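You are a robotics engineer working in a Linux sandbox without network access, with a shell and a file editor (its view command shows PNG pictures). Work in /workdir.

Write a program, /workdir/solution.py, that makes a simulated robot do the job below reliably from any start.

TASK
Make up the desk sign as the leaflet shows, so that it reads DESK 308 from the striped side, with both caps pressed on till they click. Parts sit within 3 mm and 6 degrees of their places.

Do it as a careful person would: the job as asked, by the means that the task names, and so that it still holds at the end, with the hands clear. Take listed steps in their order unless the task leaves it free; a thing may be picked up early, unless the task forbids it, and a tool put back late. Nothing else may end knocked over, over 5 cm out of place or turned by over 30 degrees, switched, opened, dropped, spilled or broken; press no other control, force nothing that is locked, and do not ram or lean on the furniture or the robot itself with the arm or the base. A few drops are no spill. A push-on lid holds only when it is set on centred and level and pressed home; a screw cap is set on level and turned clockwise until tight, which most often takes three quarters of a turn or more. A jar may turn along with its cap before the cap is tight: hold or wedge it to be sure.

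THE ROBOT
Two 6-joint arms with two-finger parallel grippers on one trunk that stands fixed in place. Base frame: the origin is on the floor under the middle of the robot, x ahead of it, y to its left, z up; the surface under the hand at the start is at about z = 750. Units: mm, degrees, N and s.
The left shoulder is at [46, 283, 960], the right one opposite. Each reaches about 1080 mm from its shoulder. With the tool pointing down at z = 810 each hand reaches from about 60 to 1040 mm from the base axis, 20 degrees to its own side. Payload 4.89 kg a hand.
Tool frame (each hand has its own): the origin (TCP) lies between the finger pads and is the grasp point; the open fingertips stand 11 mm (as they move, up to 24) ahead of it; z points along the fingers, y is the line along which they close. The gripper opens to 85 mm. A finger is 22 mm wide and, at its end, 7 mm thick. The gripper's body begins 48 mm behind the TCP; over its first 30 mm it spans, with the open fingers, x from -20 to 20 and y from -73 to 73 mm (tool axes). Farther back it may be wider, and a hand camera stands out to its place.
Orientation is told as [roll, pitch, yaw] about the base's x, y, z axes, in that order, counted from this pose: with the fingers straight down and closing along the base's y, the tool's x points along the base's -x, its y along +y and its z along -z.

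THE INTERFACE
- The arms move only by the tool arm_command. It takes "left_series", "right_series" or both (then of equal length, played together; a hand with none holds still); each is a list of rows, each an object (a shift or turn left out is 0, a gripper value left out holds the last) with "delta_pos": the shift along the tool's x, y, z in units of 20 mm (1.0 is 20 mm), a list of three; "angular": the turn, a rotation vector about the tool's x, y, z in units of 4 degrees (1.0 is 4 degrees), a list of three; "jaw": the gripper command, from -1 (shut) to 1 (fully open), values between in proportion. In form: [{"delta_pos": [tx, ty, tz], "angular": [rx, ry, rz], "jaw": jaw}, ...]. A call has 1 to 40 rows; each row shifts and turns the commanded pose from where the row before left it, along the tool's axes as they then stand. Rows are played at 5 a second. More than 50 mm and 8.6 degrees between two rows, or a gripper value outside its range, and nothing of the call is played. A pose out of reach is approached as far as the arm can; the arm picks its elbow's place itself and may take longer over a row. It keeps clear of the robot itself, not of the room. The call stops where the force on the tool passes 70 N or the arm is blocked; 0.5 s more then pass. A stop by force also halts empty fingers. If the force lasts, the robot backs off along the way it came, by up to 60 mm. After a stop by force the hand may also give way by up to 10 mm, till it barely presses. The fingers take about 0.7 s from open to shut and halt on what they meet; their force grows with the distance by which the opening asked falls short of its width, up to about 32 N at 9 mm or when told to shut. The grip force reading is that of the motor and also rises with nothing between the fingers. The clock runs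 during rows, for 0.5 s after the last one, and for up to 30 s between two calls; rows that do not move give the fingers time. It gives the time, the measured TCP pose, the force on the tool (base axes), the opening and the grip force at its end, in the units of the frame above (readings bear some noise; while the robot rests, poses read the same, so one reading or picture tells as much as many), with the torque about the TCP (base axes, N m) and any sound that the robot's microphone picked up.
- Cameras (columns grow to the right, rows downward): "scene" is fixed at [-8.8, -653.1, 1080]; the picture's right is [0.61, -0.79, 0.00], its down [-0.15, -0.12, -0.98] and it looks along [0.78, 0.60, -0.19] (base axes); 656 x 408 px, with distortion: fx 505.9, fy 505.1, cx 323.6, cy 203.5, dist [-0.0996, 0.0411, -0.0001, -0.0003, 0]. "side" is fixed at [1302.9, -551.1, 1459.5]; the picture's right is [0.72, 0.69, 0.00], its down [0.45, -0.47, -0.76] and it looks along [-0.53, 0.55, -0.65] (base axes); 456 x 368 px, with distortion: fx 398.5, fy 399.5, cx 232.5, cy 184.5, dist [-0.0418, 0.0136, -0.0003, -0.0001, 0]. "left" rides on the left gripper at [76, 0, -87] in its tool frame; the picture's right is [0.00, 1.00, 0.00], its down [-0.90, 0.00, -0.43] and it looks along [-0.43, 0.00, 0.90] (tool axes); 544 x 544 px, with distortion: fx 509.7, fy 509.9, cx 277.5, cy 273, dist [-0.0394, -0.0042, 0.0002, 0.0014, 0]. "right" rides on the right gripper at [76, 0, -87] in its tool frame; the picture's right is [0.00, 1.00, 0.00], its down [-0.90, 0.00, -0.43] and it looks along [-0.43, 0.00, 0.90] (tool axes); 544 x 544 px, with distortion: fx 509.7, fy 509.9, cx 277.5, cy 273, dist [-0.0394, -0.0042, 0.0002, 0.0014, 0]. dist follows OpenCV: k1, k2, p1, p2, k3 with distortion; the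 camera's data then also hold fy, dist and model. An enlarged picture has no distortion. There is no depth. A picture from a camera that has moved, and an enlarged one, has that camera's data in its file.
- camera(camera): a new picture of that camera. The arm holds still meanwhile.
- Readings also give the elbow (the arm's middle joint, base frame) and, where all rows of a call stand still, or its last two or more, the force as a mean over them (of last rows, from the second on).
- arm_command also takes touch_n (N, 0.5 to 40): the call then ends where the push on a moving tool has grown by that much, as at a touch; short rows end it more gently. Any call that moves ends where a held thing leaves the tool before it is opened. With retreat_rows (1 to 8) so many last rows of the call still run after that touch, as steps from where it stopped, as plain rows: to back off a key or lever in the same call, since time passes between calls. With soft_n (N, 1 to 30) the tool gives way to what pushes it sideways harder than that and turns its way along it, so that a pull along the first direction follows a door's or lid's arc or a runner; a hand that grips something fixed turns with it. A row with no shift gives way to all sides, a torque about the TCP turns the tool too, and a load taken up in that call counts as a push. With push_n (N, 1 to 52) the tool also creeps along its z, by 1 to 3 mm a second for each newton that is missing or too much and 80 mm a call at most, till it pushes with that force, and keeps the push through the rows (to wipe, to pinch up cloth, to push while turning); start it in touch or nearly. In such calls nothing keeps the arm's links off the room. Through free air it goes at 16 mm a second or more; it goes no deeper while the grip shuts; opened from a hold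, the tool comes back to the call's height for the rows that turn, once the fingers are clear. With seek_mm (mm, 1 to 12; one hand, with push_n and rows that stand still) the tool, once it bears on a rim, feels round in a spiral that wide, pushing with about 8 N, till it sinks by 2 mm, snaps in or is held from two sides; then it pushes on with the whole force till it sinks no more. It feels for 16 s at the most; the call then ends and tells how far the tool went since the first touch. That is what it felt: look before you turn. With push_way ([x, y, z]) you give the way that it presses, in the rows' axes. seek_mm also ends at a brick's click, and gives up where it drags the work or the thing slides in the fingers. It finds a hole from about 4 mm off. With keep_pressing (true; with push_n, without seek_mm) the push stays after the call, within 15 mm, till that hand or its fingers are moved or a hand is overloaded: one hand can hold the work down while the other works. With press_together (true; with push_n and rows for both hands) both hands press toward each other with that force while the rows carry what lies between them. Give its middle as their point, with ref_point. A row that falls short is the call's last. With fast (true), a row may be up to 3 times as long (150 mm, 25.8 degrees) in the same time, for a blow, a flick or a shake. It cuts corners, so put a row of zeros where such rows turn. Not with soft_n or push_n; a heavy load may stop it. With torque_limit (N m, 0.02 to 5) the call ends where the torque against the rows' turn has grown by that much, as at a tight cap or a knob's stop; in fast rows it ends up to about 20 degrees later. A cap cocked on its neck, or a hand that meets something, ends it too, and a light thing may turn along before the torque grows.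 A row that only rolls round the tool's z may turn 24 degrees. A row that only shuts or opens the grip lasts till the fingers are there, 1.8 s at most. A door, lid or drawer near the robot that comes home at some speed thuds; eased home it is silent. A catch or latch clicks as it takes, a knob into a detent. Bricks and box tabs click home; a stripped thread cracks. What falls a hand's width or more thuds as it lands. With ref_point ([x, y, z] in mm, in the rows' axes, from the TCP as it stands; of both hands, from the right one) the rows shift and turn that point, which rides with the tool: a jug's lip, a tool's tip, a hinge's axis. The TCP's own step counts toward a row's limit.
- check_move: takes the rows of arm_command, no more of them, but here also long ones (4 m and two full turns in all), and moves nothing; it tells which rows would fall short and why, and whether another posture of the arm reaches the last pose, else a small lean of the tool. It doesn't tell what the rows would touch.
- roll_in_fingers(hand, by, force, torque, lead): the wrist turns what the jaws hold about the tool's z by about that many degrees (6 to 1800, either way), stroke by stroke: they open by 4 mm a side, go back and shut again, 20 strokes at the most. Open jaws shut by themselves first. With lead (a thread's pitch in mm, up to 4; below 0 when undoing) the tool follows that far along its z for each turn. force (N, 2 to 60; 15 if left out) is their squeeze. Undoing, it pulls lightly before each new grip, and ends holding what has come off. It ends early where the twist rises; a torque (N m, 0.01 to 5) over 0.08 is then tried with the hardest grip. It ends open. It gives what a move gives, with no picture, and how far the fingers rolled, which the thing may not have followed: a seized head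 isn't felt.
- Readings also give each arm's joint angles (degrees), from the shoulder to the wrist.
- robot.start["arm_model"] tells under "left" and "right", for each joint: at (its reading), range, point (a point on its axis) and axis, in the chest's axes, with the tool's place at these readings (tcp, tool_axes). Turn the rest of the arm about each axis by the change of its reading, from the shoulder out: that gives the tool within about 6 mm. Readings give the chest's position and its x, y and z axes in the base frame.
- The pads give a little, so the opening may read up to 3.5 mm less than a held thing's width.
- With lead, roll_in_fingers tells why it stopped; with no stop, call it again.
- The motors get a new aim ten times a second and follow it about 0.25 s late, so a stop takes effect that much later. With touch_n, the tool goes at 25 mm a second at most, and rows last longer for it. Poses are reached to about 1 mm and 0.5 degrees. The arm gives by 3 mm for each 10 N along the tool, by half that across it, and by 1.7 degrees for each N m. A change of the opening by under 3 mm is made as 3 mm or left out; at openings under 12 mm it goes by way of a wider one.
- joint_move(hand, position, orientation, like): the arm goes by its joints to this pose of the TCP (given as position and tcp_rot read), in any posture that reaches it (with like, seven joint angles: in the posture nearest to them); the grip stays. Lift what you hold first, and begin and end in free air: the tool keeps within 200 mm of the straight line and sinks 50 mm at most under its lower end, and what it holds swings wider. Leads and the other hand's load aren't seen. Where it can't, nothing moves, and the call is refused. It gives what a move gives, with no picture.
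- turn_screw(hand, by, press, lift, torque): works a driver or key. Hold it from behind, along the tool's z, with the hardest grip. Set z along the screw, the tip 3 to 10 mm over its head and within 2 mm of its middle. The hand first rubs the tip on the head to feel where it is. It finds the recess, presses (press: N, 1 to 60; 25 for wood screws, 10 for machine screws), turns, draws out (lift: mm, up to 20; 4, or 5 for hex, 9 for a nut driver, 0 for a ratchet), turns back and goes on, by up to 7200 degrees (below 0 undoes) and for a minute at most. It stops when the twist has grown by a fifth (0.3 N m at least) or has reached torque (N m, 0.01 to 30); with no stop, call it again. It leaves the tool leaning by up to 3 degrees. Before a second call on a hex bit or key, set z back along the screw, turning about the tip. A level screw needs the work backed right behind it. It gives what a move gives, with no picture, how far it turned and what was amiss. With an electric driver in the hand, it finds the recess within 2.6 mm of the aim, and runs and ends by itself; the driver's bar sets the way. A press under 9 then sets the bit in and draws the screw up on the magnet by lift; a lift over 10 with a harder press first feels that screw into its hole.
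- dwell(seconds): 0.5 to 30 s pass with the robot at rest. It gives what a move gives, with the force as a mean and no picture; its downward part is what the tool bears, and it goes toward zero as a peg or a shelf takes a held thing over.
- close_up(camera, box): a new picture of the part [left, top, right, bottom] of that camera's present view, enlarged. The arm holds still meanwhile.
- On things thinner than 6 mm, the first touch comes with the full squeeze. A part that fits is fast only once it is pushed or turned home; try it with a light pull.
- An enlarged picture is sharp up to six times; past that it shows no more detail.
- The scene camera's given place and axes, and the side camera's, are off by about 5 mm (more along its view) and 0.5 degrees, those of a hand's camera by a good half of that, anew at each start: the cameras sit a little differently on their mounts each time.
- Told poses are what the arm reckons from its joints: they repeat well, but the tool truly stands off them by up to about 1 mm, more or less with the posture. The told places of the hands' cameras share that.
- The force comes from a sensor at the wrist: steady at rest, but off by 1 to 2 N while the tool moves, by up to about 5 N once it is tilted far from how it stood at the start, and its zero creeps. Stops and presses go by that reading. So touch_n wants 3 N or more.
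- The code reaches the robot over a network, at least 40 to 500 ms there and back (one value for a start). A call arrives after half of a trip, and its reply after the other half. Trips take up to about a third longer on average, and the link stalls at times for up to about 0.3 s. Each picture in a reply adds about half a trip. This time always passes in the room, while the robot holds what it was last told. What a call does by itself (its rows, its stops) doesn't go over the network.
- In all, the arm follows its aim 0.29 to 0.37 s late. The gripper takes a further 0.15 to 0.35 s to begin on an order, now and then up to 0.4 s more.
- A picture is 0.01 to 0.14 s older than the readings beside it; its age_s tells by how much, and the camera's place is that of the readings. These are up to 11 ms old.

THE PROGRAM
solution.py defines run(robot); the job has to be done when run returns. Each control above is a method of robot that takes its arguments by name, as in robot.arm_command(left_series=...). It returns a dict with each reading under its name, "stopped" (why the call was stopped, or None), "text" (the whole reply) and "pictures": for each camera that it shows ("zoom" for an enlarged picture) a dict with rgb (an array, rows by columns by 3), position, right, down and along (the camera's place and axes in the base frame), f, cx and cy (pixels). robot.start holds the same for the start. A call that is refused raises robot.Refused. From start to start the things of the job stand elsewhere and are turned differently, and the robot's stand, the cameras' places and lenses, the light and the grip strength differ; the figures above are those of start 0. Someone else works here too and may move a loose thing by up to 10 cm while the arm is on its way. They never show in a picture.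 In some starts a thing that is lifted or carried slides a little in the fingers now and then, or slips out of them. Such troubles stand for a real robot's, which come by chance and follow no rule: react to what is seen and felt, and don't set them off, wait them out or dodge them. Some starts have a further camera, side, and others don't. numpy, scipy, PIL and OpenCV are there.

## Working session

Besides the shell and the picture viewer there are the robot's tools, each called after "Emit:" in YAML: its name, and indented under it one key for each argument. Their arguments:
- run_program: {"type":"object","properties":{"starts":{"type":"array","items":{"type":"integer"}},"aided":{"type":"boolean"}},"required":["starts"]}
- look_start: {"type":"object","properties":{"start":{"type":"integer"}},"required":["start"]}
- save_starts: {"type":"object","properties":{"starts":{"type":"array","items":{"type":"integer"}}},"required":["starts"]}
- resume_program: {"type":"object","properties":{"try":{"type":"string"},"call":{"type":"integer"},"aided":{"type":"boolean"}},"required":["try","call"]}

Start 0 reads:
clock: 0.0
left_position: [637.3, 224.3, 994.7]
left_tcp_rot: [0.0, 0.0, 0.0]
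left_wrist_force: [0.0, 0.0, 0.0]
left_wrist_torque: [0.0, 0.0, 0.0]
left_gripper_width: 85.2
left_grip_force: 0.2
left_joint angles: [6.0, 17.1, 0.0, 92.2, 109.3, 90.0, 6.0]
left_elbow: [182.9, 400.2, 1366.0]
right_position: [612.5, -239.8, 1082.1]
right_tcp_rot: [0.0, 0.0, 0.0]
right_wrist_force: [0.0, 0.0, 0.0]
right_wrist_torque: [0.0, 0.0, 0.0]
right_gripper_width: 85.2
right_grip_force: 0.2
right_joint angles: [4.7, 10.5, 0.0, 87.4, 97.9, 90.0, 4.7]
right_elbow: [136.1, -407.1, 1377.9]
chest position: [-0.1, -0.1, 960.2]
chest axes: [[1.0, 0.0, 0.0], [0.0, 1.0, 0.0], [0.0, 0.0, 1.0]]
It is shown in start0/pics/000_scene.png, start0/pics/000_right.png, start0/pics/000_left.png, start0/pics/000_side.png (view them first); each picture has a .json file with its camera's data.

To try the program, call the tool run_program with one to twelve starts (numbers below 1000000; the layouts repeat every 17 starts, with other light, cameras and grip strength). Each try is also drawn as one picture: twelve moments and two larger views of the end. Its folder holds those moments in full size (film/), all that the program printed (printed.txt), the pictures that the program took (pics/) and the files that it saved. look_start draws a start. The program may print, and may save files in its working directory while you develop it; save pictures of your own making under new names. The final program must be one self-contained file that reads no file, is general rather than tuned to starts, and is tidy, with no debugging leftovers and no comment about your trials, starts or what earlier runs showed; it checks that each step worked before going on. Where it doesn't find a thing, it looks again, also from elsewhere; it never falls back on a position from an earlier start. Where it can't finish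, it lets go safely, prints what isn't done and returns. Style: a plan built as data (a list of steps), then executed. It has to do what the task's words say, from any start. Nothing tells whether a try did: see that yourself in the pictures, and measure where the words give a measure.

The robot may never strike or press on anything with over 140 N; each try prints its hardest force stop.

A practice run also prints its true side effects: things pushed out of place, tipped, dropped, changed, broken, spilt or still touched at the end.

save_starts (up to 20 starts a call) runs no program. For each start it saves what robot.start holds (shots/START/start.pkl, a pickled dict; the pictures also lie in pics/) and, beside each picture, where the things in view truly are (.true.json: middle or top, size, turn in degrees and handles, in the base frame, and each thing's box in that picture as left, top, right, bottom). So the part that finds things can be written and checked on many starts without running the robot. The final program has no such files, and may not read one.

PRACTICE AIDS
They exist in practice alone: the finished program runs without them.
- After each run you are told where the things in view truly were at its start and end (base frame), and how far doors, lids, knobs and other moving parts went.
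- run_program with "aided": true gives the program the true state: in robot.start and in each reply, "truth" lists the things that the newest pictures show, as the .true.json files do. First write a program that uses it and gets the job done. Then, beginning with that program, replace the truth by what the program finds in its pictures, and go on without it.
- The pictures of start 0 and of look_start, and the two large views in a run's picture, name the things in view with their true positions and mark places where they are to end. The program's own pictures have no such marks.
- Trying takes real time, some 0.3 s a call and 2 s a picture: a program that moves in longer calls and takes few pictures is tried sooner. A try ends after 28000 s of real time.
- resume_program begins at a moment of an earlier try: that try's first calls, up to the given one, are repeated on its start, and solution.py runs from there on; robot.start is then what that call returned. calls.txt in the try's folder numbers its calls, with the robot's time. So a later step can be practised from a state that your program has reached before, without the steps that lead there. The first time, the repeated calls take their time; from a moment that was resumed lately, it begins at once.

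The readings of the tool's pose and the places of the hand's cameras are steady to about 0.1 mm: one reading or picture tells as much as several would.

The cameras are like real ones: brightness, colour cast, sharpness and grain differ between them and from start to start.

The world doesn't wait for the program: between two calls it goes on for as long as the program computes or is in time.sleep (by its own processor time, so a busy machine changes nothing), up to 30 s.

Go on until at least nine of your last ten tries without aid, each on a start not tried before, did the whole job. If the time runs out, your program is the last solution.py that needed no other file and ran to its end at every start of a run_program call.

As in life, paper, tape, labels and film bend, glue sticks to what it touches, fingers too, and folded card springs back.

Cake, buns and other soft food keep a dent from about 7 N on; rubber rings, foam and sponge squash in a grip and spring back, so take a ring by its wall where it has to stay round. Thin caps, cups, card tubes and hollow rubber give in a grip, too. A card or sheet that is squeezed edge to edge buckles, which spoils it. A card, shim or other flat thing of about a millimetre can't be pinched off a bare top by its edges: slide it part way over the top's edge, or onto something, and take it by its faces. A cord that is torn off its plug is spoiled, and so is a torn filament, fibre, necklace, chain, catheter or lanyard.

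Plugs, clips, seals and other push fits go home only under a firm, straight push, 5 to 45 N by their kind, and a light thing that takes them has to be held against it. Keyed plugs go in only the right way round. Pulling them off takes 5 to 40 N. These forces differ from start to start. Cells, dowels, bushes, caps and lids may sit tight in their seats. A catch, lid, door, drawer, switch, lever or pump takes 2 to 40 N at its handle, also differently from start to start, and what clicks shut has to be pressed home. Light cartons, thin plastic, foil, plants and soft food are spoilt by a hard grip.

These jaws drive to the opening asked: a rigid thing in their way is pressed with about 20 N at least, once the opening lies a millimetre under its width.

```bash
cd /workdir; ls -laR . | head -50; for f in start0/pics/*.json; do echo $f; cat $f; echo; done
```

```text
.:
total 16
drwxr-xr-x  4 agent agent 4096 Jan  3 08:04 .
drwxr-xr-x 22 root  root  4096 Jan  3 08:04 ..
drwxr-xr-x  2 agent agent 4096 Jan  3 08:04 pics
drwxr-xr-x  3 agent agent 4096 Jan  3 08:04 start0

./pics:
total 8
drwxr-xr-x 2 agent agent 4096 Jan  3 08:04 .
drwxr-xr-x 4 agent agent 4096 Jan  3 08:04 ..

./start0:
total 12
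drwxr-xr-x 3 agent agent 4096 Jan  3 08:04 .
drwxr-xr-x 4 agent agent 4096 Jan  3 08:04 ..
drwxr-xr-x 2 agent agent 4096 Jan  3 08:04 pics

./start0/pics:
total 1312
drwxr-xr-x 2 agent agent   4096 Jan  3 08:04 .
drwxr-xr-x 3 agent agent   4096 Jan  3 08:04 ..
-rw-r--r-- 1 agent agent    270 Jan  1  1970 000_left.json
-rw-r--r-- 1 agent agent 404395 Jan  1  1970 000_left.png
-rw-r--r-- 1 agent agent    272 Jan  1  1970 000_right.json
-rw-r--r-- 1 agent agent 304414 Jan  1  1970 000_right.png
-rw-r--r-- 1 agent agent    273 Jan  1  1970 000_scene.json
-rw-r--r-- 1 agent agent 374467 Jan  1  1970 000_scene.png
-rw-r--r-- 1 agent agent    275 Jan  1  1970 000_side.json
-rw-r--r-- 1 agent agent 226458 Jan  1  1970 000_side.png
start0/pics/000_left.json
{"position": [561.4, 225.1, 1081.9], "right": [0.0, 1.0, -0.0005], "down": [0.9025, 0.0001, 0.4307], "along": [0.4307, -0.0004, -0.9025], "f": 509.7, "cx": 277.5, "cy": 273.0, "fy": 509.9, "dist": [-0.0394, -0.0042, 0.0002, 0.0014, 0], "model": "radial", "age_s": 0.042}
start0/pics/000_right.json
{"position": [536.4, -239.6, 1168.4], "right": [0.0001, 1.0, -0.0002], "down": [0.9025, -0.0, 0.4306], "along": [0.4306, -0.0002, -0.9025], "f": 509.7, "cx": 277.5, "cy": 273.0, "fy": 509.9, "dist": [-0.0394, -0.0042, 0.0002, 0.0014, 0], "model": "radial", "age_s": 0.018}
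start0/pics/000_scene.json
{"position": [-8.8, -653.1, 1080.0], "right": [0.6104, -0.7921, 0.0], "down": [-0.1505, -0.116, -0.9818], "along": [0.7776, 0.5993, -0.19], "f": 505.9, "cx": 323.6, "cy": 203.5, "fy": 505.1, "dist": [-0.0996, 0.0411, -0.0001, -0.0003, 0], "model": "radial", "age_s": 0.028}
start0/pics/000_side.json
{"position": [1302.9, -551.1, 1459.5], "right": [0.722, 0.6918, 0.0], "down": [0.4472, -0.4667, -0.763], "along": [-0.5279, 0.5509, -0.6464], "f": 398.5, "cx": 232.5, "cy": 184.5, "fy": 399.5, "dist": [-0.0418, 0.0136, -0.0003, -0.0001, 0], "model": "radial", "age_s": 0.018}
```

View /workdir/start0/pics/000_scene.png

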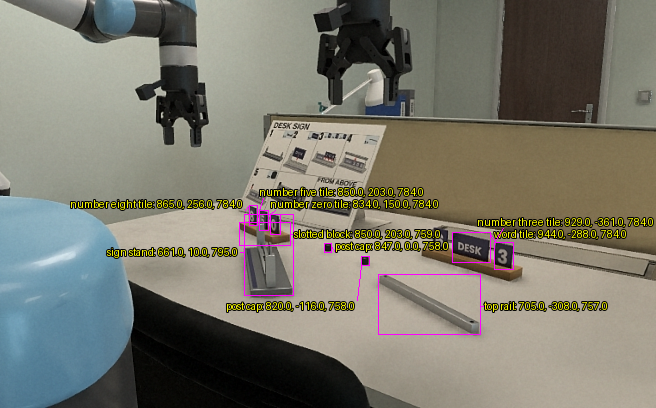

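View /workdir/start0/pics/000_right.png

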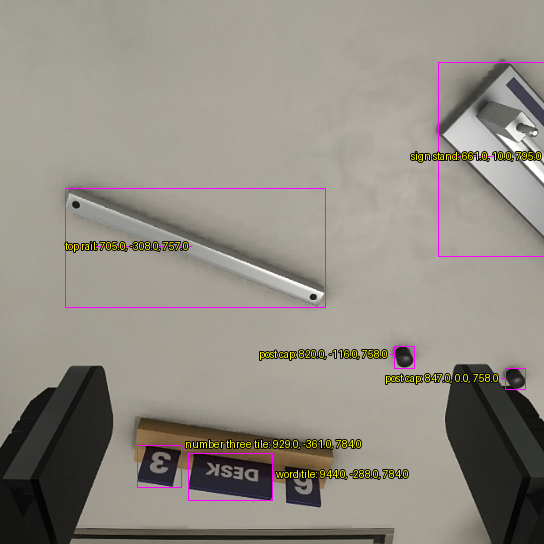

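View /workdir/start0/pics/000_left.png

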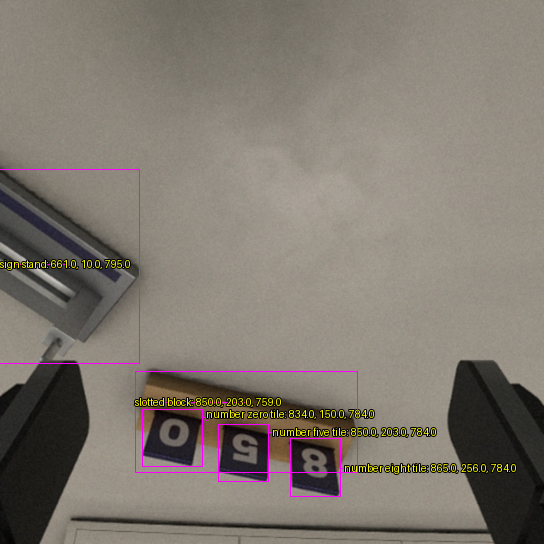

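View /workdir/start0/pics/000_side.png

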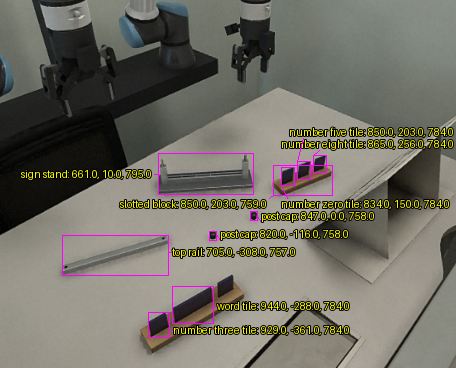

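Emit:
save_starts:
  starts: [0,1,2,3,4,5,6,7,8,9,10,11,12,13,14,15,16]

```text
shots/0: start.pkl, pics/000_scene.true.json, pics/000_right.true.json, pics/000_left.true.json, pics/000_side.true.json
shots/1: start.pkl, pics/000_scene.true.json, pics/000_right.true.json, pics/000_left.true.json, pics/000_side.true.json
shots/2: start.pkl, pics/000_scene.true.json, pics/000_right.true.json, pics/000_left.true.json, pics/000_side.true.json
shots/3: start.pkl, pics/000_scene.true.json, pics/000_right.true.json, pics/000_left.true.json, pics/000_side.true.json
shots/4: start.pkl, pics/000_scene.true.json, pics/000_right.true.json, pics/000_left.true.json, pics/000_side.true.json
shots/5: start.pkl, pics/000_scene.true.json, pics/000_right.true.json, pics/000_left.true.json, pics/000_side.true.json
shots/6: start.pkl, pics/000_scene.true.json, pics/000_right.true.json, pics/000_left.true.json, pics/000_side.true.json
shots/7: start.pkl, pics/000_scene.true.json, pics/000_right.true.json, pics/000_left.true.json, pics/000_side.true.json
shots/8: start.pkl, pics/000_scene.true.json, pics/000_right.true.json, pics/000_left.true.json, pics/000_side.true.json
shots/9: start.pkl, pics/000_scene.true.json, pics/000_right.true.json, pics/000_left.true.json, pics/000_side.true.json
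shots/10: start.pkl, pics/000_scene.true.json, pics/000_right.true.json, pics/000_left.true.json, pics/000_side.true.json
shots/11: start.pkl, pics/000_scene.true.json, pics/000_right.true.json, pics/000_left.true.json, pics/000_side.true.json
shots/12: start.pkl, pics/000_scene.true.json, pics/000_right.true.json, pics/000_left.true.json, pics/000_side.true.json
shots/13: start.pkl, pics/000_scene.true.json, pics/000_right.true.json, pics/000_left.true.json, pics/000_side.true.json
shots/14: start.pkl, pics/000_scene.true.json, pics/000_right.true.json, pics/000_left.true.json, pics/000_side.true.json
shots/15: start.pkl, pics/000_scene.true.json, pics/000_right.true.json, pics/000_left.true.json, pics/000_side.true.json
shots/16: start.pkl, pics/000_scene.true.json, pics/000_right.true.json, pics/000_left.true.json, pics/000_side.true.json
```

```bash
cd /workdir; cat > solution.py <<'EOF'
import pickle
def run(robot):
    s = robot.start
    for k,v in s.items():
        if k!='pictures': print(k, v)
    r = robot.close_up(camera='scene', box=[235,110,405,235])
    print(r['text'])
    print({k:v for k,v in r['pictures']['zoom'].items() if k!='rgb'}, r['pictures']['zoom']['rgb'].shape)
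    r = robot.close_up(camera='scene', box=[245,115,325,180])
    r = robot.close_up(camera='scene', box=[305,115,390,180])
    r = robot.close_up(camera='scene', box=[235,165,320,230])
    r = robot.close_up(camera='scene', box=[295,165,380,230])
    r = robot.close_up(camera='scene', box=[225,195,325,300])
    r = robot.close_up(camera='side', box=[150,135,265,210])
    r = robot.close_up(camera='side', box=[195,200,270,250])
    r = robot.close_up(camera='side', box=[55,220,175,290])
EOF
nproc; free -g; python3 -c "import cv2, scipy, numpy; print(cv2.__version__, scipy.__version__, numpy.__version__)"; pip list 2>/dev/null
```

```text
2
               total        used        free      shared  buff/cache   available
Mem:               3           0           3           0           0           3
Swap:              0           0           0
4.12.0 1.16.1 2.3.5
```

Emit:
run_program:
  starts: [0]
  aided: true

```text
start 0: the program ran to its end; ended at 3 s after 9 calls; force stops 0; side effects: none; picture: runs/002_start0/film.png
truly, at the start (base frame, mm): sign stand middle [661.0, 10.0, 795.0], turned -131.0 degrees; word tile middle [944.0, -288.0, 784.0], turned -101.0 degrees; number three tile middle [929.0, -361.0, 784.0], turned -101.0 degrees; number zero tile middle [834.0, 150.0, 784.0], turned -106.0 degrees; number eight tile middle [865.0, 256.0, 784.0], turned -106.0 degrees; top rail middle [705.0, -308.0, 757.0], turned 66.0 degrees; post cap middle [847.0, 0.0, 758.0], turned -76.0 degrees; post cap middle [820.0, -116.0, 758.0], turned -11.0 degrees; number five tile middle [850.0, 203.0, 784.0], turned -106.0 degrees; slotted block middle [850.0, 203.0, 759.0], turned -106.0 degrees
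truly, at the end (base frame, mm): sign stand middle [661.0, 10.0, 795.0], turned -131.0 degrees; word tile middle [944.0, -288.0, 784.0], turned -101.0 degrees; number three tile middle [929.0, -361.0, 784.0], turned -101.0 degrees; number zero tile middle [834.0, 150.0, 784.0], turned -106.0 degrees; number eight tile middle [865.0, 256.0, 784.0], turned -106.0 degrees; top rail middle [705.0, -308.0, 757.0], turned 66.0 degrees; post cap middle [847.0, 0.0, 758.0], turned -76.0 degrees; post cap middle [820.0, -116.0, 758.0], turned -11.0 degrees; number five tile middle [850.0, 203.0, 784.0], turned -106.0 degrees; slotted block middle [850.0, 203.0, 759.0], turned -106.0 degrees
.0, 784.0], 'size': [36.0, 5.0, 56.0], 'yaw': -106.0, 'tilt': 0, 'foot_top_z': [756.0, 812.0]}, {'name': 'top rail', 'centre': [705.0, -308.0, 757.0], 'size': [236.0, 16.0, 14.0], 'yaw': 66.0, 'tilt': 0, 'foot_top_z': [750.0, 764.0]}, {'name': 'post cap', 'centre': [847.0, 0.0, 758.0], 'size': [16.0, 16.0, 16.0], 'yaw': -76.0, 'tilt': 0, 'foot_top_z': [750.0, 765.0]}, {'name': 'post cap', 'centre': [820.0, -116.0, 758.0], 'size': [16.0, 16.0, 16.0], 'yaw': -11.0, 'tilt': 0, 'foot_top_z': [750.0, 765.0]}, {'name': 'number five tile', 'centre': [850.0, 203.0, 784.0], 'size': [36.0, 5.0, 56.0], 'yaw': -106.0, 'tilt': 0, 'foot_top_z': [756.0, 812.0]}, {'name': 'slotted block', 'centre': [850.0, 203.0, 759.0], 'size': [170.0, 48.0, 18.0], 'yaw': -106.0, 'tilt': 0, 'foot_top_z': [750.0, 768.0]}]
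arm_model {'left': {'at': [6.01, 17.07, 0.0, 92.24, 109.33, 90.0, 6.0], 'range': [[-170.0, 170.0], [-95.0, 112.0], [0.0, 0.0], [2.0, 164.0], [-66.0, 273.0], [-170.0, 170.0], [-175.0, 175.0]], 'point': [[60.0, 420.0, 0.0], [45.6, 282.8, 0.0], [45.6, 282.8, 0.0], [183.3, 400.0, 406.3], [551.2, 361.2, 276.7], [537.9, 234.9, 276.7], [637.4, 224.5, 176.7]], 'axis': [[0.0, 0.0, -1.0], [0.1047, 0.9945, 0.0], [0.0, 0.0, 0.0], [0.1047, 0.9945, 0.0], [-0.1047, -0.9945, 0.0], [0.9945, -0.1047, 0.0004], [-0.0004, 0.0001, 1.0]], 'slides': [False, False, False, False, False, False, False], 'tcp': [637.5, 224.5, 34.7], 'tool_axes': [[-1.0, 0.0001, -0.0004], [0.0001, 1.0, -0.0001], [0.0004, -0.0001, -1.0]]}, 'right': {'at': [4.72, 10.46, 0.0, 87.45, 97.92, 89.99, 4.74], 'range': [[-170.0, 170.0], [-95.0, 112.0], [0.0, 0.0], [2.0, 164.0], [-66.0, 273.0], [-170.0, 170.0], [-175.0, 175.0]], 'point': [[60.0, -420.0, 0.0], [48.6, -282.5, 0.0], [48.6, -282.5, 0.0], [136.3, -406.7, 417.9], [523.3, -374.7, 364.0], [512.8, -248.2, 364.0], [612.5, -239.9, 264.0]], 'axis': [[0.0, 0.0, 1.0], [-0.0823, 0.9966, 0.0], [0.0, 0.0, 0.0], [-0.0823, 0.9966, 0.0], [0.0823, -0.9966, 0.0], [-0.9966, -0.0823, -0.0002], [0.0002, 0.0001, -1.0]], 'slides': [False, False, False, False, False, False, False], 'tcp': [612.5, -239.9, 122.0], 'tool_axes': [[-1.0, 0.0003, -0.0002], [0.0003, 1.0, 0.0001], [0.0002, 0.0001, -1.0]]}}
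3.27 times; it has an f, cx and cy of its own
{'position': array([  -8.8, -653.1, 1080. ]), 'right': array([ 0.6104, -0.7921,  0.    ]), 'down': array([-0.1505, -0.116 , -0.9818]), 'along': array([ 0.7776,  0.5993, -0.19  ]), 'f': 1653.6, 'cx': 339.7, 'cy': 308.0, 'age_s': 0.048} (412, 656, 3)
```

```bash
cd /workdir; ls -R runs/002_start0; cat runs/002_start0/printed.txt | head -c 5000; cat runs/002_start0/calls.txt; cat shots/0/pics/000_scene.true.json
```

```text
runs/002_start0:
calls.txt
film
film.png
pics
printed.txt
solution.py

runs/002_start0/film:
00_0s.png
01_0s.png
02_0s.png
03_0s.png
04_0s.png
05_0s.png
06_3s.png
07_3s.png
08_3s.png
09_3s.png
10_3s.png
11_3s.png

runs/002_start0/pics:
000_left.json
000_left.png
000_right.json
000_right.png
000_scene.json
000_scene.png
000_side.json
000_side.png
001_zoom.json
001_zoom.png
002_zoom.json
002_zoom.png
003_zoom.json
003_zoom.png
004_zoom.json
004_zoom.png
005_zoom.json
005_zoom.png
006_zoom.json
006_zoom.png
007_zoom.json
007_zoom.png
008_zoom.json
008_zoom.png
009_zoom.json
009_zoom.png
stopped None
text clock: 0.0
left_position: [637.3, 224.3, 994.7]
left_tcp_rot: [0.0, 0.0, 0.0]
left_wrist_force: [0.0, 0.0, 0.0]
left_wrist_torque: [0.0, 0.0, 0.0]
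left_gripper_width: 85.2
left_grip_force: 0.2
left_joint angles: [6.0, 17.1, 0.0, 92.2, 109.3, 90.0, 6.0]
left_elbow: [182.9, 400.2, 1366.0]
right_position: [612.5, -239.8, 1082.1]
right_tcp_rot: [0.0, 0.0, 0.0]
right_wrist_force: [0.0, 0.0, 0.0]
right_wrist_torque: [0.0, 0.0, 0.0]
right_gripper_width: 85.2
right_grip_force: 0.2
right_joint angles: [4.7, 10.5, 0.0, 87.4, 97.9, 90.0, 4.7]
right_elbow: [136.1, -407.1, 1377.9]
chest position: [-0.1, -0.1, 960.2]
chest axes: [[1.0, 0.0, 0.0], [0.0, 1.0, 0.0], [0.0, 0.0, 1.0]]
clock 0.0
left_position [637.3, 224.3, 994.7]
left_tcp_rot [0.0, 0.0, 0.0]
left_wrist_force [0.0, 0.0, 0.0]
left_wrist_torque [0.0, 0.0, 0.0]
left_gripper_width 85.2
left_grip_force 0.2
left_joint angles [6.0, 17.1, 0.0, 92.2, 109.3, 90.0, 6.0]
left_elbow [182.9, 400.2, 1366.0]
right_position [612.5, -239.8, 1082.1]
right_tcp_rot [0.0, 0.0, 0.0]
right_wrist_force [0.0, 0.0, 0.0]
right_wrist_torque [0.0, 0.0, 0.0]
right_gripper_width 85.2
right_grip_force 0.2
right_joint angles [4.7, 10.5, 0.0, 87.4, 97.9, 90.0, 4.7]
right_elbow [136.1, -407.1, 1377.9]
chest position [-0.1, -0.1, 960.2]
chest axes [[1.0, 0.0, 0.0], [0.0, 1.0, 0.0], [0.0, 0.0, 1.0]]
truth [{'name': 'sign stand', 'centre': [661.0, 10.0, 795.0], 'size': [256.0, 72.0, 90.0], 'yaw': -131.0, 'tilt': 0, 'foot_top_z': [750.0, 840.0]}, {'name': 'word tile', 'centre': [944.0, -288.0, 784.0], 'size': [84.0, 5.0, 56.0], 'yaw': -101.0, 'tilt': 0, 'foot_top_z': [756.0, 812.0]}, {'name': 'number three tile', 'centre': [929.0, -361.0, 784.0], 'size': [36.0, 5.0, 56.0], 'yaw': -101.0, 'tilt': 0, 'foot_top_z': [756.0, 812.0]}, {'name': 'number zero tile', 'centre': [834.0, 150.0, 784.0], 'size': [36.0, 5.0, 56.0], 'yaw': -106.0, 'tilt': 0, 'foot_top_z': [756.0, 812.0]}, {'name': 'number eight tile', 'centre':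 [865.0, 256.0, 784.0], 'size': [36.0, 5.0, 56.0], 'yaw': -106.0, 'tilt': 0, 'foot_top_z': [756.0, 812.0]}, {'name': 'top rail', 'centre': [705.0, -308.0, 757.0], 'size': [236.0, 16.0, 14.0], 'yaw': 66.0, 'tilt': 0, 'foot_top_z': [750.0, 764.0]}, {'name': 'post cap', 'centre': [847.0, 0.0, 758.0], 'size': [16.0, 16.0, 16.0], 'yaw': -76.0, 'tilt': 0, 'foot_top_z': [750.0, 765.0]}, {'name': 'post cap', 'centre': [820.0, -116.0, 758.0], 'size': [16.0, 16.0, 16.0], 'yaw': -11.0, 'tilt': 0, 'foot_top_z': [750.0, 765.0]}, {'name': 'number five tile', 'centre': [850.0, 203.0, 784.0], 'size': [36.0, 5.0, 56.0], 'yaw': -106.0, 'tilt': 0, 'foot_top_z': [756.0, 812.0]}, {'name': 'slotted block', 'centre': [850.0, 203.0, 759.0], 'size': [170.0, 48.0, 18.0], 'yaw': -106.0, 'tilt': 0, 'foot_top_z': [750.0, 768.0]}]
arm_model {'left': {'at': [6.01, 17.07, 0.0, 92.24, 109.33, 90.0, 6.0], 'range': [[-170.0, 170.0], [-95.0, 112.0], [0.0, 0.0], [2.0, 164.0], [-66.0, 273.0], [-170.0, 170.0], [-175.0, 175.0]], 'point': [[60.0, 420.0, 0.0], [45.6, 282.8, 0.0], [45.6, 282.8, 0.0], [183.3, 400.0, 406.3], [551.2, 361.2, 276.7], [537.9, 234.9, 276.7], [637.4, 224.5, 176.7]], 'axis': [[0.0, 0.0, -1.0], [0.1047, 0.9945, 0.0], [0.0, 0.0, 0.0], [0.1047, 0.9945, 0.0], [-0.1047, -0.9945, 0.0], [0.9945, -0.1047, 0.0004], [-0.0004, 0.0001, 1.0]], 'slides': [False, False, False, False, False, False, False], 'tcp': [637.5, 224.5, 34.7], 'tool_axes': [[-1.0, 0.0001, -0.0004], [0.0001, 1.0, -0.0001], [0.0004, -0.0001, -1.0]]}, 'right': {'at': [4.72, 10.46, 0.0, 87.45, 97.92, 89.99, 4.74], 'range': [[-170.0, 170.0], [-95.0, 112.0], [0.0, 0.0], [2.0, 164.0], [-66.0, 273.0], [-170.0, 170.0], [-175.0, 175.0]], 'point': [[60.0, -420.0, 0.0], [48.6, -282.5, 0.0], [48.6, -282.5, 0.0], [136.3, -406.7, 417.9], [523.3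, -374.7, 364.0], [512.8, -248.2, 364.0], [612.5, -239.9, 264.0]], 'axis': [[0.0, 0.0, 1.0], [-0.0823, 0.9966, 0.0], [0.0, 0.0, 0.0], [-0.0823, 0.9966, 0.0], [0.0823, -0.9966, 0.0], [-0.9966, -0.0823, -0.0002], [0.0002, 0.0001, -1.0]], 'slides': [False, False, False, False, False, False, False], 'tcp': [612.5, -239.9, 122.0], 'tool_axes': [[-1.0, 0.0003, -0.0002], [0.0003, 1.0, 0.0001], [0.0002, 0.0001, -1.0]]}}
3.27 times; it has an f, cx and cy of its own
{'position': array([  -8.8, -653.1, 1080. ]), 'right': array([ 0.6104, -0.7921,  0.    ]), 'down': array([-0.1505, -0.116 , -0.9818]), 'along': array([ 0.7776,  0.5993, -0.19  ]), 'f': 1653.6, 'cx': 339.7, 'cy': 308.0, 'age_s': 0.048} (412, 656, 3)
1 0.1 s close_up
2 0.4 s close_up
3 0.7 s close_up
4 1.0 s close_up
5 1.3 s close_up
6 1.6 s close_up
7 1.9 s close_up
8 2.2 s close_up
9 2.5 s close_up
{"time_s": 0.0, "things": [{"name": "sign stand", "centre": [661.0, 10.0, 795.0], "size": [256.0, 72.0, 90.0], "yaw": -131.0, "tilt": 0, "foot_top_z": [750.0, 840.0], "box": [244, 214, 293, 295]}, {"name": "word tile", "centre": [944.0, -288.0, 784.0], "size": [84.0, 5.0, 56.0], "yaw": -101.0, "tilt": 0, "foot_top_z": [756.0, 812.0], "box": [452, 232, 490, 262]}, {"name": "number three tile", "centre": [929.0, -361.0, 784.0], "size": [36.0, 5.0, 56.0], "yaw": -101.0, "tilt": 0, "foot_top_z": [756.0, 812.0], "box": [494, 242, 513, 269]}, {"name": "number zero tile", "centre": [834.0, 150.0, 784.0], "size": [36.0, 5.0, 56.0], "yaw": -106.0, "tilt": 0, "foot_top_z": [756.0, 812.0], "box": [270, 214, 280, 234]}, {"name": "number eight tile", "centre": [865.0, 256.0, 784.0], "size": [36.0, 5.0, 56.0], "yaw": -106.0, "tilt": 0, "foot_top_z": [756.0, 812.0], "box": [249, 205, 257, 225]}, {"name": "top rail", "centre": [705.0, -308.0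, 757.0], "size": [236.0, 16.0, 14.0], "yaw": 66.0, "tilt": 0, "foot_top_z": [750.0, 764.0], "box": [378, 274, 480, 334]}, {"name": "post cap", "centre": [847.0, 0.0, 758.0], "size": [16.0, 16.0, 16.0], "yaw": -76.0, "tilt": 0, "foot_top_z": [750.0, 765.0], "box": [324, 243, 331, 252]}, {"name": "post cap", "centre": [820.0, -116.0, 758.0], "size": [16.0, 16.0, 16.0], "yaw": -11.0, "tilt": 0, "foot_top_z": [750.0, 765.0], "box": [361, 256, 369, 265]}, {"name": "number five tile", "centre": [850.0, 203.0, 784.0], "size": [36.0, 5.0, 56.0], "yaw": -106.0, "tilt": 0, "foot_top_z": [756.0, 812.0], "box": [259, 210, 268, 230]}, {"name": "slotted block", "centre": [850.0, 203.0, 759.0], "size": [170.0, 48.0, 18.0], "yaw": -106.0, "tilt": 0, "foot_top_z": [750.0, 768.0], "box": [239, 222, 290, 245]}]}
```

View /workdir/runs/002_start0/pics/001_zoom.png

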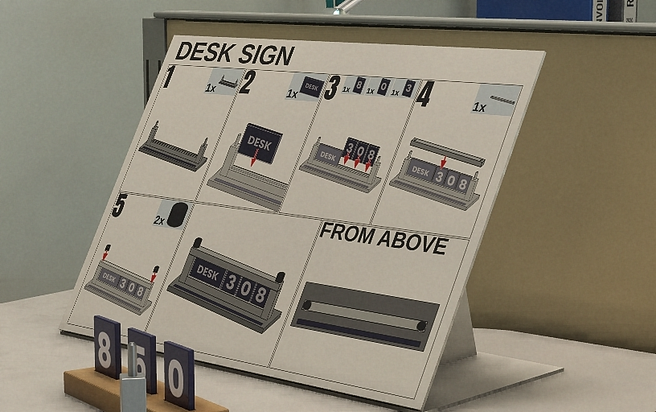

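View /workdir/runs/002_start0/pics/006_zoom.png

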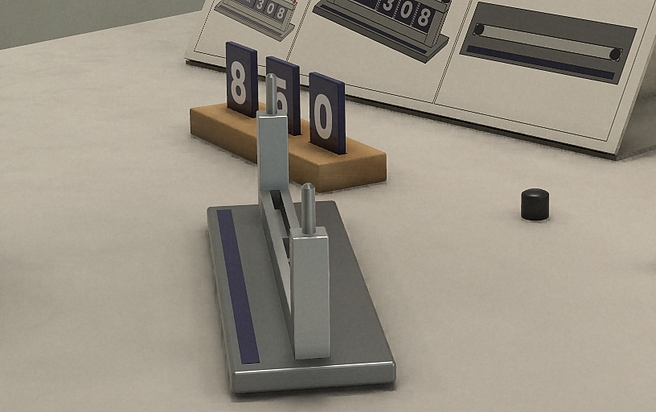

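View /workdir/runs/002_start0/pics/007_zoom.png

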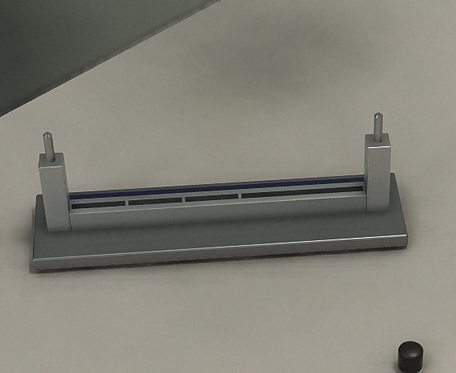

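```bash
cd /workdir; cat > lay.py <<'EOF'
import json,glob,pickle
for s in range(17):
    T={}
    for f in glob.glob(f'shots/{s}/pics/*.true.json'):
        for t in json.load(open(f))['things']:
            T[(t['name'],tuple(t['centre']))]=t
    st=pickle.load(open(f'shots/{s}/start.pkl','rb'))
    print(s, st['left_position'], st['right_position'], st['chest position'], {k:(v['position'].tolist(), v['rgb'].shape[:2], v['f']) for k,v in st['pictures'].items() if k!='right'})
    print('   ','; '.join(f"{k[0].replace('number ','').replace(' tile','')} {[int(c) for c in t['centre']]} {int(t['yaw'])}" + (f" {t['size']}" if k[0] in('sign stand','word tile','top rail') else '') for k,t in sorted(T.items())))
EOF
python3 lay.py
```

```text
0 [637.3, 224.3, 994.7] [612.5, -239.8, 1082.1] [-0.1, -0.1, 960.2] {'scene': ([-8.8, -653.1, 1080.0], (408, 656), 505.9), 'left': ([561.4, 225.1, 1081.9], (544, 544), 509.7), 'side': ([1302.9, -551.1, 1459.5], (368, 456), 398.5)}
    eight [865, 256, 784] -106; five [850, 203, 784] -106; three [929, -361, 784] -101; zero [834, 150, 784] -106; post cap [820, -116, 758] -11; post cap [847, 0, 758] -76; sign stand [661, 10, 795] -131 [256.0, 72.0, 90.0]; slotted block [850, 203, 759] -106; top rail [705, -308, 757] 66 [236.0, 16.0, 14.0]; word [944, -288, 784] -101 [84.0, 5.0, 56.0]
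1 [552.7, 91.1, 1093.6] [483.0, -410.6, 1031.0] [0.1, -0.1, 959.9] {'scene': ([495.7, 248.7, 1833.6], (408, 656), 390.3), 'left': ([476.8, 91.5, 1180.9], (544, 544), 509.7), 'side': ([497.9, -698.5, 1705.6], (368, 456), 416.1)}
    eight [678, 212, 784] -116; five [654, 163, 784] -116; three [873, -484, 784] -104; zero [630, 113, 784] -116; post cap [777, -195, 758] 0; post cap [843, -198, 758] 122; sign stand [527, -291, 795] -68 [256.0, 72.0, 90.0]; slotted block [654, 163, 759] -116; top rail [795, 7, 757] -120 [236.0, 16.0, 14.0]; word [891, -411, 784] -104 [84.0, 5.0, 56.0]
2 [598.0, 127.3, 1054.4] [633.0, -385.4, 1089.2] [-0.0, -0.1, 960.0] {'scene': ([455.5, -31.9, 1794.3], (408, 656), 505.9), 'left': ([522.3, 127.7, 1141.4], (544, 544), 509.7), 'side': ([260.9, 1297.8, 1840.2], (368, 456), 480.4)}
    eight [849, 287, 784] -105; five [835, 234, 784] -105; six [890, -244, 784] -75; three [929, -389, 784] -75; zero [820, 181, 784] -105; post cap [783, -315, 758] 81; post cap [1097, -205, 758] -174; sign stand [780, -68, 795] 46 [256.0, 72.0, 90.0]; slotted block [835, 234, 759] -105; slotted block [910, -317, 759] -75; top rail [944, -42, 757] -92 [236.0, 16.0, 14.0]; word [910, -317, 784] -75 [84.0, 5.0, 56.0]
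3 [624.5, 145.1, 1003.9] [488.8, -275.5, 1095.8] [0.0, -0.0, 960.0] {'scene': ([503.4, 108.8, 1839.7], (408, 656), 505.9), 'left': ([548.4, 145.6, 1091.1], (544, 544), 509.7), 'side': ([363.5, -700.2, 1557.2], (368, 456), 382.0)}
    desk sign leaflet [1038, 192, 883] -89; eight [771, 245, 784] -58; five [801, 198, 784] -58; six [712, -319, 784] -92; three [705, -469, 784] -92; zero [830, 152, 784] -58; post cap [547, -195, 758] -132; post cap [887, -282, 758] -146; sign stand [844, -119, 795] -71 [256.0, 72.0, 90.0]; slotted block [709, -394, 759] -92; slotted block [801, 198, 759] -58; top rail [646, -25, 757] -122 [236.0, 16.0, 14.0]; word [709, -394, 784] -92 [84.0, 5.0, 56.0]
4 [537.9, 158.8, 1044.0] [673.4, -326.4, 1065.2] [-0.0, 0.1, 960.0] {'scene': ([439.0, 14.0, 1810.1], (408, 656), 505.9), 'left': ([461.6, 159.2, 1131.2], (544, 544), 509.7), 'side': ([640.9, 796.6, 1460.8], (368, 456), 409.9)}
    eight [869, 330, 784] -77; five [881, 276, 784] -77; six [954, -210, 784] -107; three [910, -353, 784] -107; zero [893, 223, 784] -77; post cap [728, -132, 758] 118; post cap [800, -341, 758] -28; sign stand [891, 24, 795] 110 [256.0, 72.0, 90.0]; slotted block [932, -282, 759] -107; top rail [688, 16, 757] -111 [236.0, 16.0, 14.0]; word [932, -282, 784] -107 [84.0, 5.0, 56.0]
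5 [598.9, 184.3, 997.6] [698.2, -402.9, 1059.3] [0.0, 0.2, 960.0] {'scene': ([248.8, -350.6, 1672.1], (408, 656), 505.9), 'left': ([522.6, 184.8, 1084.7], (544, 544), 509.7), 'side': ([565.2, 751.0, 1606.5], (368, 456), 424.4)}
    eight [766, 300, 784] -122; five [737, 253, 784] -122; six [833, -191, 784] -74; three [875, -335, 784] -74; zero [708, 206, 784] -122; post cap [776, -295, 758] 74; post cap [942, -179, 758] 71; sign stand [846, 34, 795] -1 [256.0, 72.0, 90.0]; slotted block [737, 253, 759] -122; slotted block [854, -263, 759] -74; top rail [769, -57, 757] 2 [236.0, 16.0, 14.0]; word [854, -263, 784] -74 [84.0, 5.0, 56.0]
6 [529.0, 183.7, 1093.2] [474.0, -299.0, 1100.6] [0.0, -0.0, 960.1] {'scene': ([487.7, 115.2, 1832.3], (408, 656), 449.8), 'left': ([453.0, 184.3, 1180.3], (544, 544), 509.7), 'side': ([586.2, -539.5, 1661.9], (368, 456), 356.2)}
    eight [904, 254, 784] -103; three [825, -345, 784] -75; zero [880, 147, 784] -103; post cap [662, -170, 758] -131; post cap [687, -337, 758] 82; sign stand [651, 33, 795] 120 [256.0, 72.0, 90.0]; top rail [810, 302, 757] -96 [236.0, 16.0, 14.0]; word [806, -273, 784] -75 [84.0, 5.0, 56.0]
7 [522.6, 203.3, 1044.7] [634.2, -438.9, 1049.0] [-0.0, 0.1, 960.0] {'scene': ([420.4, 32.5, 1851.6], (408, 656), 505.9), 'left': ([446.5, 203.9, 1131.8], (544, 544), 509.7), 'side': ([546.6, 685.6, 1598.2], (368, 456), 426.6)}
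    eight [851, 354, 784] -122; five [822, 307, 784] -122; six [841, -223, 784] -68; three [896, -363, 784] -68; zero [793, 260, 784] -122; post cap [704, 61, 758] -28; post cap [713, -285, 758] -15; sign stand [885, -78, 795] -168 [256.0, 72.0, 90.0]; slotted block [822, 307, 759] -122; slotted block [869, -293, 759] -68; top rail [582, -18, 757] 102 [236.0, 16.0, 14.0]; word [869, -293, 784] -68 [84.0, 5.0, 56.0]
8 [643.5, 144.5, 1038.4] [567.6, -259.7, 1027.1] [-0.1, -0.1, 960.2] {'scene': ([311.0, -773.5, 1877.0], (408, 656), 505.9), 'left': ([567.4, 145.1, 1125.6], (544, 544), 509.7), 'side': ([937.9, -642.2, 1625.3], (368, 456), 365.7)}
    eight [863, 332, 784] -73; five [878, 280, 784] -73; six [906, -196, 784] -93; three [898, -346, 784] -93; zero [894, 227, 784] -73; post cap [789, -410, 758] -170; post cap [839, -350, 758] 0; sign stand [816, -11, 795] -140 [256.0, 72.0, 90.0]; slotted block [878, 280, 759] -73; slotted block [902, -271, 759] -93; top rail [768, 332, 757] 76 [236.0, 16.0, 14.0]; word [902, -271, 784] -93 [84.0, 5.0, 56.0]
9 [535.9, 164.8, 1002.6] [576.7, -261.0, 1028.8] [-0.1, 0.0, 960.0] {'scene': ([445.2, 129.2, 1846.3], (408, 656), 505.9), 'left': ([459.6, 165.6, 1089.8], (544, 544), 509.7), 'side': ([672.5, 814.1, 1574.1], (368, 456), 381.3)}
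    eight [829, 360, 784] -103; five [816, 306, 784] -103; six [862, -177, 784] -99; three [839, -325, 784] -99; zero [804, 253, 784] -103; post cap [678, -267, 758] 7; post cap [960, -222, 758] -144; sign stand [850, -61, 795] -171 [256.0, 72.0, 90.0]; slotted block [816, 306, 759] -103; slotted block [851, -251, 759] -99; top rail [646, 69, 757] 7 [236.0, 16.0, 14.0]; word [851, -251, 784] -99 [84.0, 5.0, 56.0]
10 [658.7, 263.7, 1017.1] [677.4, -326.4, 1006.6] [-0.0, 0.0, 959.9] {'scene': ([618.4, -168.0, 1849.3], (408, 656), 408.2), 'left': ([582.9, 264.1, 1104.5], (544, 544), 509.7), 'side': ([1194.3, -386.1, 1653.7], (368, 456), 357.0)}
    eight [958, 379, 784] -113; five [936, 328, 784] -113; six [892, -196, 784] -51; three [986, -313, 784] -51; zero [915, 278, 784] -113; post cap [726, -145, 758] -53; post cap [827, -105, 758] 162; sign stand [709, 87, 795] 95 [256.0, 72.0, 90.0]; slotted block [936, 328, 759] -113; slotted block [939, -255, 759] -51; top rail [795, 278, 757] -86 [236.0, 16.0, 14.0]; word [939, -255, 784] -51 [84.0, 5.0, 56.0]
11 [632.0, 172.1, 1008.0] [512.4, -301.2, 1042.8] [0.1, 0.2, 959.9] {'scene': ([491.5, -175.6, 1846.8], (408, 656), 441.5), 'left': ([556.5, 172.7, 1095.4], (544, 544), 509.7), 'side': ([736.8, -816.7, 1412.4], (368, 456), 367.0)}
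    eight [859, 264, 784] -103; five [847, 211, 784] -103; six [821, -206, 784] -57; three [903, -332, 784] -57; zero [835, 157, 784] -103; post cap [750, -340, 758] 137; post cap [792, -424, 758] 97; sign stand [696, 112, 795] -106 [256.0, 72.0, 90.0]; slotted block [847, 211, 759] -103; top rail [654, -179, 757] 136 [236.0, 16.0, 14.0]; word [862, -269, 784] -57 [84.0, 5.0, 56.0]
12 [531.9, 176.6, 1087.1] [508.3, -235.6, 1100.8] [-0.1, 0.0, 960.0] {'scene': ([431.1, 69.6, 1791.6], (408, 656), 505.9), 'left': ([455.8, 177.2, 1174.4], (544, 544), 509.7), 'side': ([682.3, -634.5, 1538.4], (368, 456), 374.0)}
    eight [858, 410, 784] -114; three [803, -294, 784] -109; zero [814, 309, 784] -114; post cap [729, -146, 758] -52; post cap [1019, -133, 758] 84; sign stand [837, 37, 795] -179 [256.0, 72.0, 90.0]; top rail [667, 88, 757] 92 [236.0, 16.0, 14.0]; word [827, -223, 784] -109 [84.0, 5.0, 56.0]
13 [650.3, 163.6, 1015.9] [571.9, -380.9, 1081.2] [0.0, 0.1, 960.1] {'scene': ([497.8, -52.9, 1860.9], (408, 656), 477.3), 'left': ([574.2, 164.2, 1103.0], (544, 544), 509.7), 'side': ([533.2, 727.3, 1499.6], (368, 456), 447.5)}
    eight [839, 249, 784] -92; five [837, 194, 784] -92; six [879, -292, 784] -94; three [869, -441, 784] -94; zero [835, 139, 784] -92; post cap [774, 28, 758] -90; post cap [783, -117, 758] 51; sign stand [890, -44, 795] 92 [256.0, 72.0, 90.0]; slotted block [837, 194, 759] -92; slotted block [874, -366, 759] -94; top rail [683, -3, 757] -93 [236.0, 16.0, 14.0]; word [874, -366, 784] -94 [84.0, 5.0, 56.0]
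14 [655.7, 291.7, 1051.9] [645.6, -278.8, 998.7] [-0.2, -0.1, 960.0] {'scene': ([612.1, -56.0, 1831.9], (408, 656), 497.1), 'left': ([579.2, 292.1, 1138.9], (544, 544), 509.7), 'side': ([1041.7, 684.4, 1468.7], (368, 456), 344.2)}
    eight [866, 316, 784] -121; five [838, 269, 784] -121; six [914, -218, 784] -94; three [902, -367, 784] -94; zero [809, 222, 784] -121; post cap [780, -132, 758] -90; post cap [936, -154, 758] 97; sign stand [852, 33, 795] 53 [256.0, 72.0, 90.0]; slotted block [838, 269, 759] -121; slotted block [908, -292, 759] -94; top rail [638, 47, 757] 61 [236.0, 16.0, 14.0]; word [908, -292, 784] -94 [84.0, 5.0, 56.0]
15 [554.5, 83.3, 1093.8] [542.1, -403.6, 994.1] [-0.1, 0.1, 960.1] {'scene': ([454.8, -218.0, 1829.9], (408, 656), 491.6), 'left': ([478.5, 83.9, 1181.0], (544, 544), 509.7), 'side': ([1182.7, -505.0, 1595.8], (368, 456), 365.6)}
    eight [809, 109, 784] -52; five [843, 65, 784] -52; six [663, -270, 784] -93; three [655, -420, 784] -93; zero [876, 21, 784] -52; post cap [767, -341, 758] -131; post cap [792, -52, 758] 134; sign stand [869, -198, 795] -173 [256.0, 72.0, 90.0]; slotted block [659, -345, 759] -93; slotted block [843, 65, 759] -52; top rail [632, -21, 757] 67 [236.0, 16.0, 14.0]; word [659, -345, 784] -93 [84.0, 5.0, 56.0]
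16 [685.0, 218.2, 1012.5] [514.6, -306.9, 1022.0] [-0.1, -0.1, 960.0] {'scene': ([423.9, -129.1, 1848.7], (408, 656), 437.4), 'left': ([608.8, 218.8, 1099.8], (544, 544), 509.7), 'side': ([382.4, -861.6, 1860.4], (368, 456), 480.4)}
    eight [825, 258, 784] -61; five [852, 210, 784] -61; six [750, -248, 784] -55; three [836, -371, 784] -55; zero [878, 162, 784] -61; post cap [864, -81, 758] 179; post cap [913, -224, 758] 89; sign stand [676, 7, 795] 64 [256.0, 72.0, 90.0]; slotted block [793, -310, 759] -55; slotted block [852, 210, 759] -61; top rail [955, 196, 757] 98 [236.0, 16.0, 14.0]; word [793, -310, 784] -55 [84.0, 5.0, 56.0]
```

```bash
cd /workdir; cat > mont.py <<'EOF'
import sys, cv2, numpy as np
def mont(files, out, cols, w=None):
    ims=[cv2.imread(f) if isinstance(f,str) else f for f in files]
    if w: ims=[cv2.resize(i,(w,int(i.shape[0]*w/i.shape[1])),interpolation=cv2.INTER_AREA) for i in ims]
    H=max(i.shape[0] for i in ims); W=max(i.shape[1] for i in ims)
    rows=(len(ims)+cols-1)//cols
    M=np.zeros((rows*H,cols*W,3),np.uint8)
    for k,i in enumerate(ims):
        M[k//cols*H:k//cols*H+i.shape[0],k%cols*W:k%cols*W+i.shape[1]]=i
    cv2.imwrite(out,M)
if __name__=='__main__':
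    mont(sys.argv[4:],sys.argv[1],int(sys.argv[2]),int(sys.argv[3]) or None)
EOF
python3 mont.py pics/m1.png 3 0 $(for i in 1 2 3 4 5 6 7 8 9; do echo shots/$i/pics/000_scene.png; done)
python3 mont.py pics/m2.png 3 0 $(for i in 10 11 12 13 14 15 16 0; do echo shots/$i/pics/000_scene.png; done)
```

```text
(no output)
```

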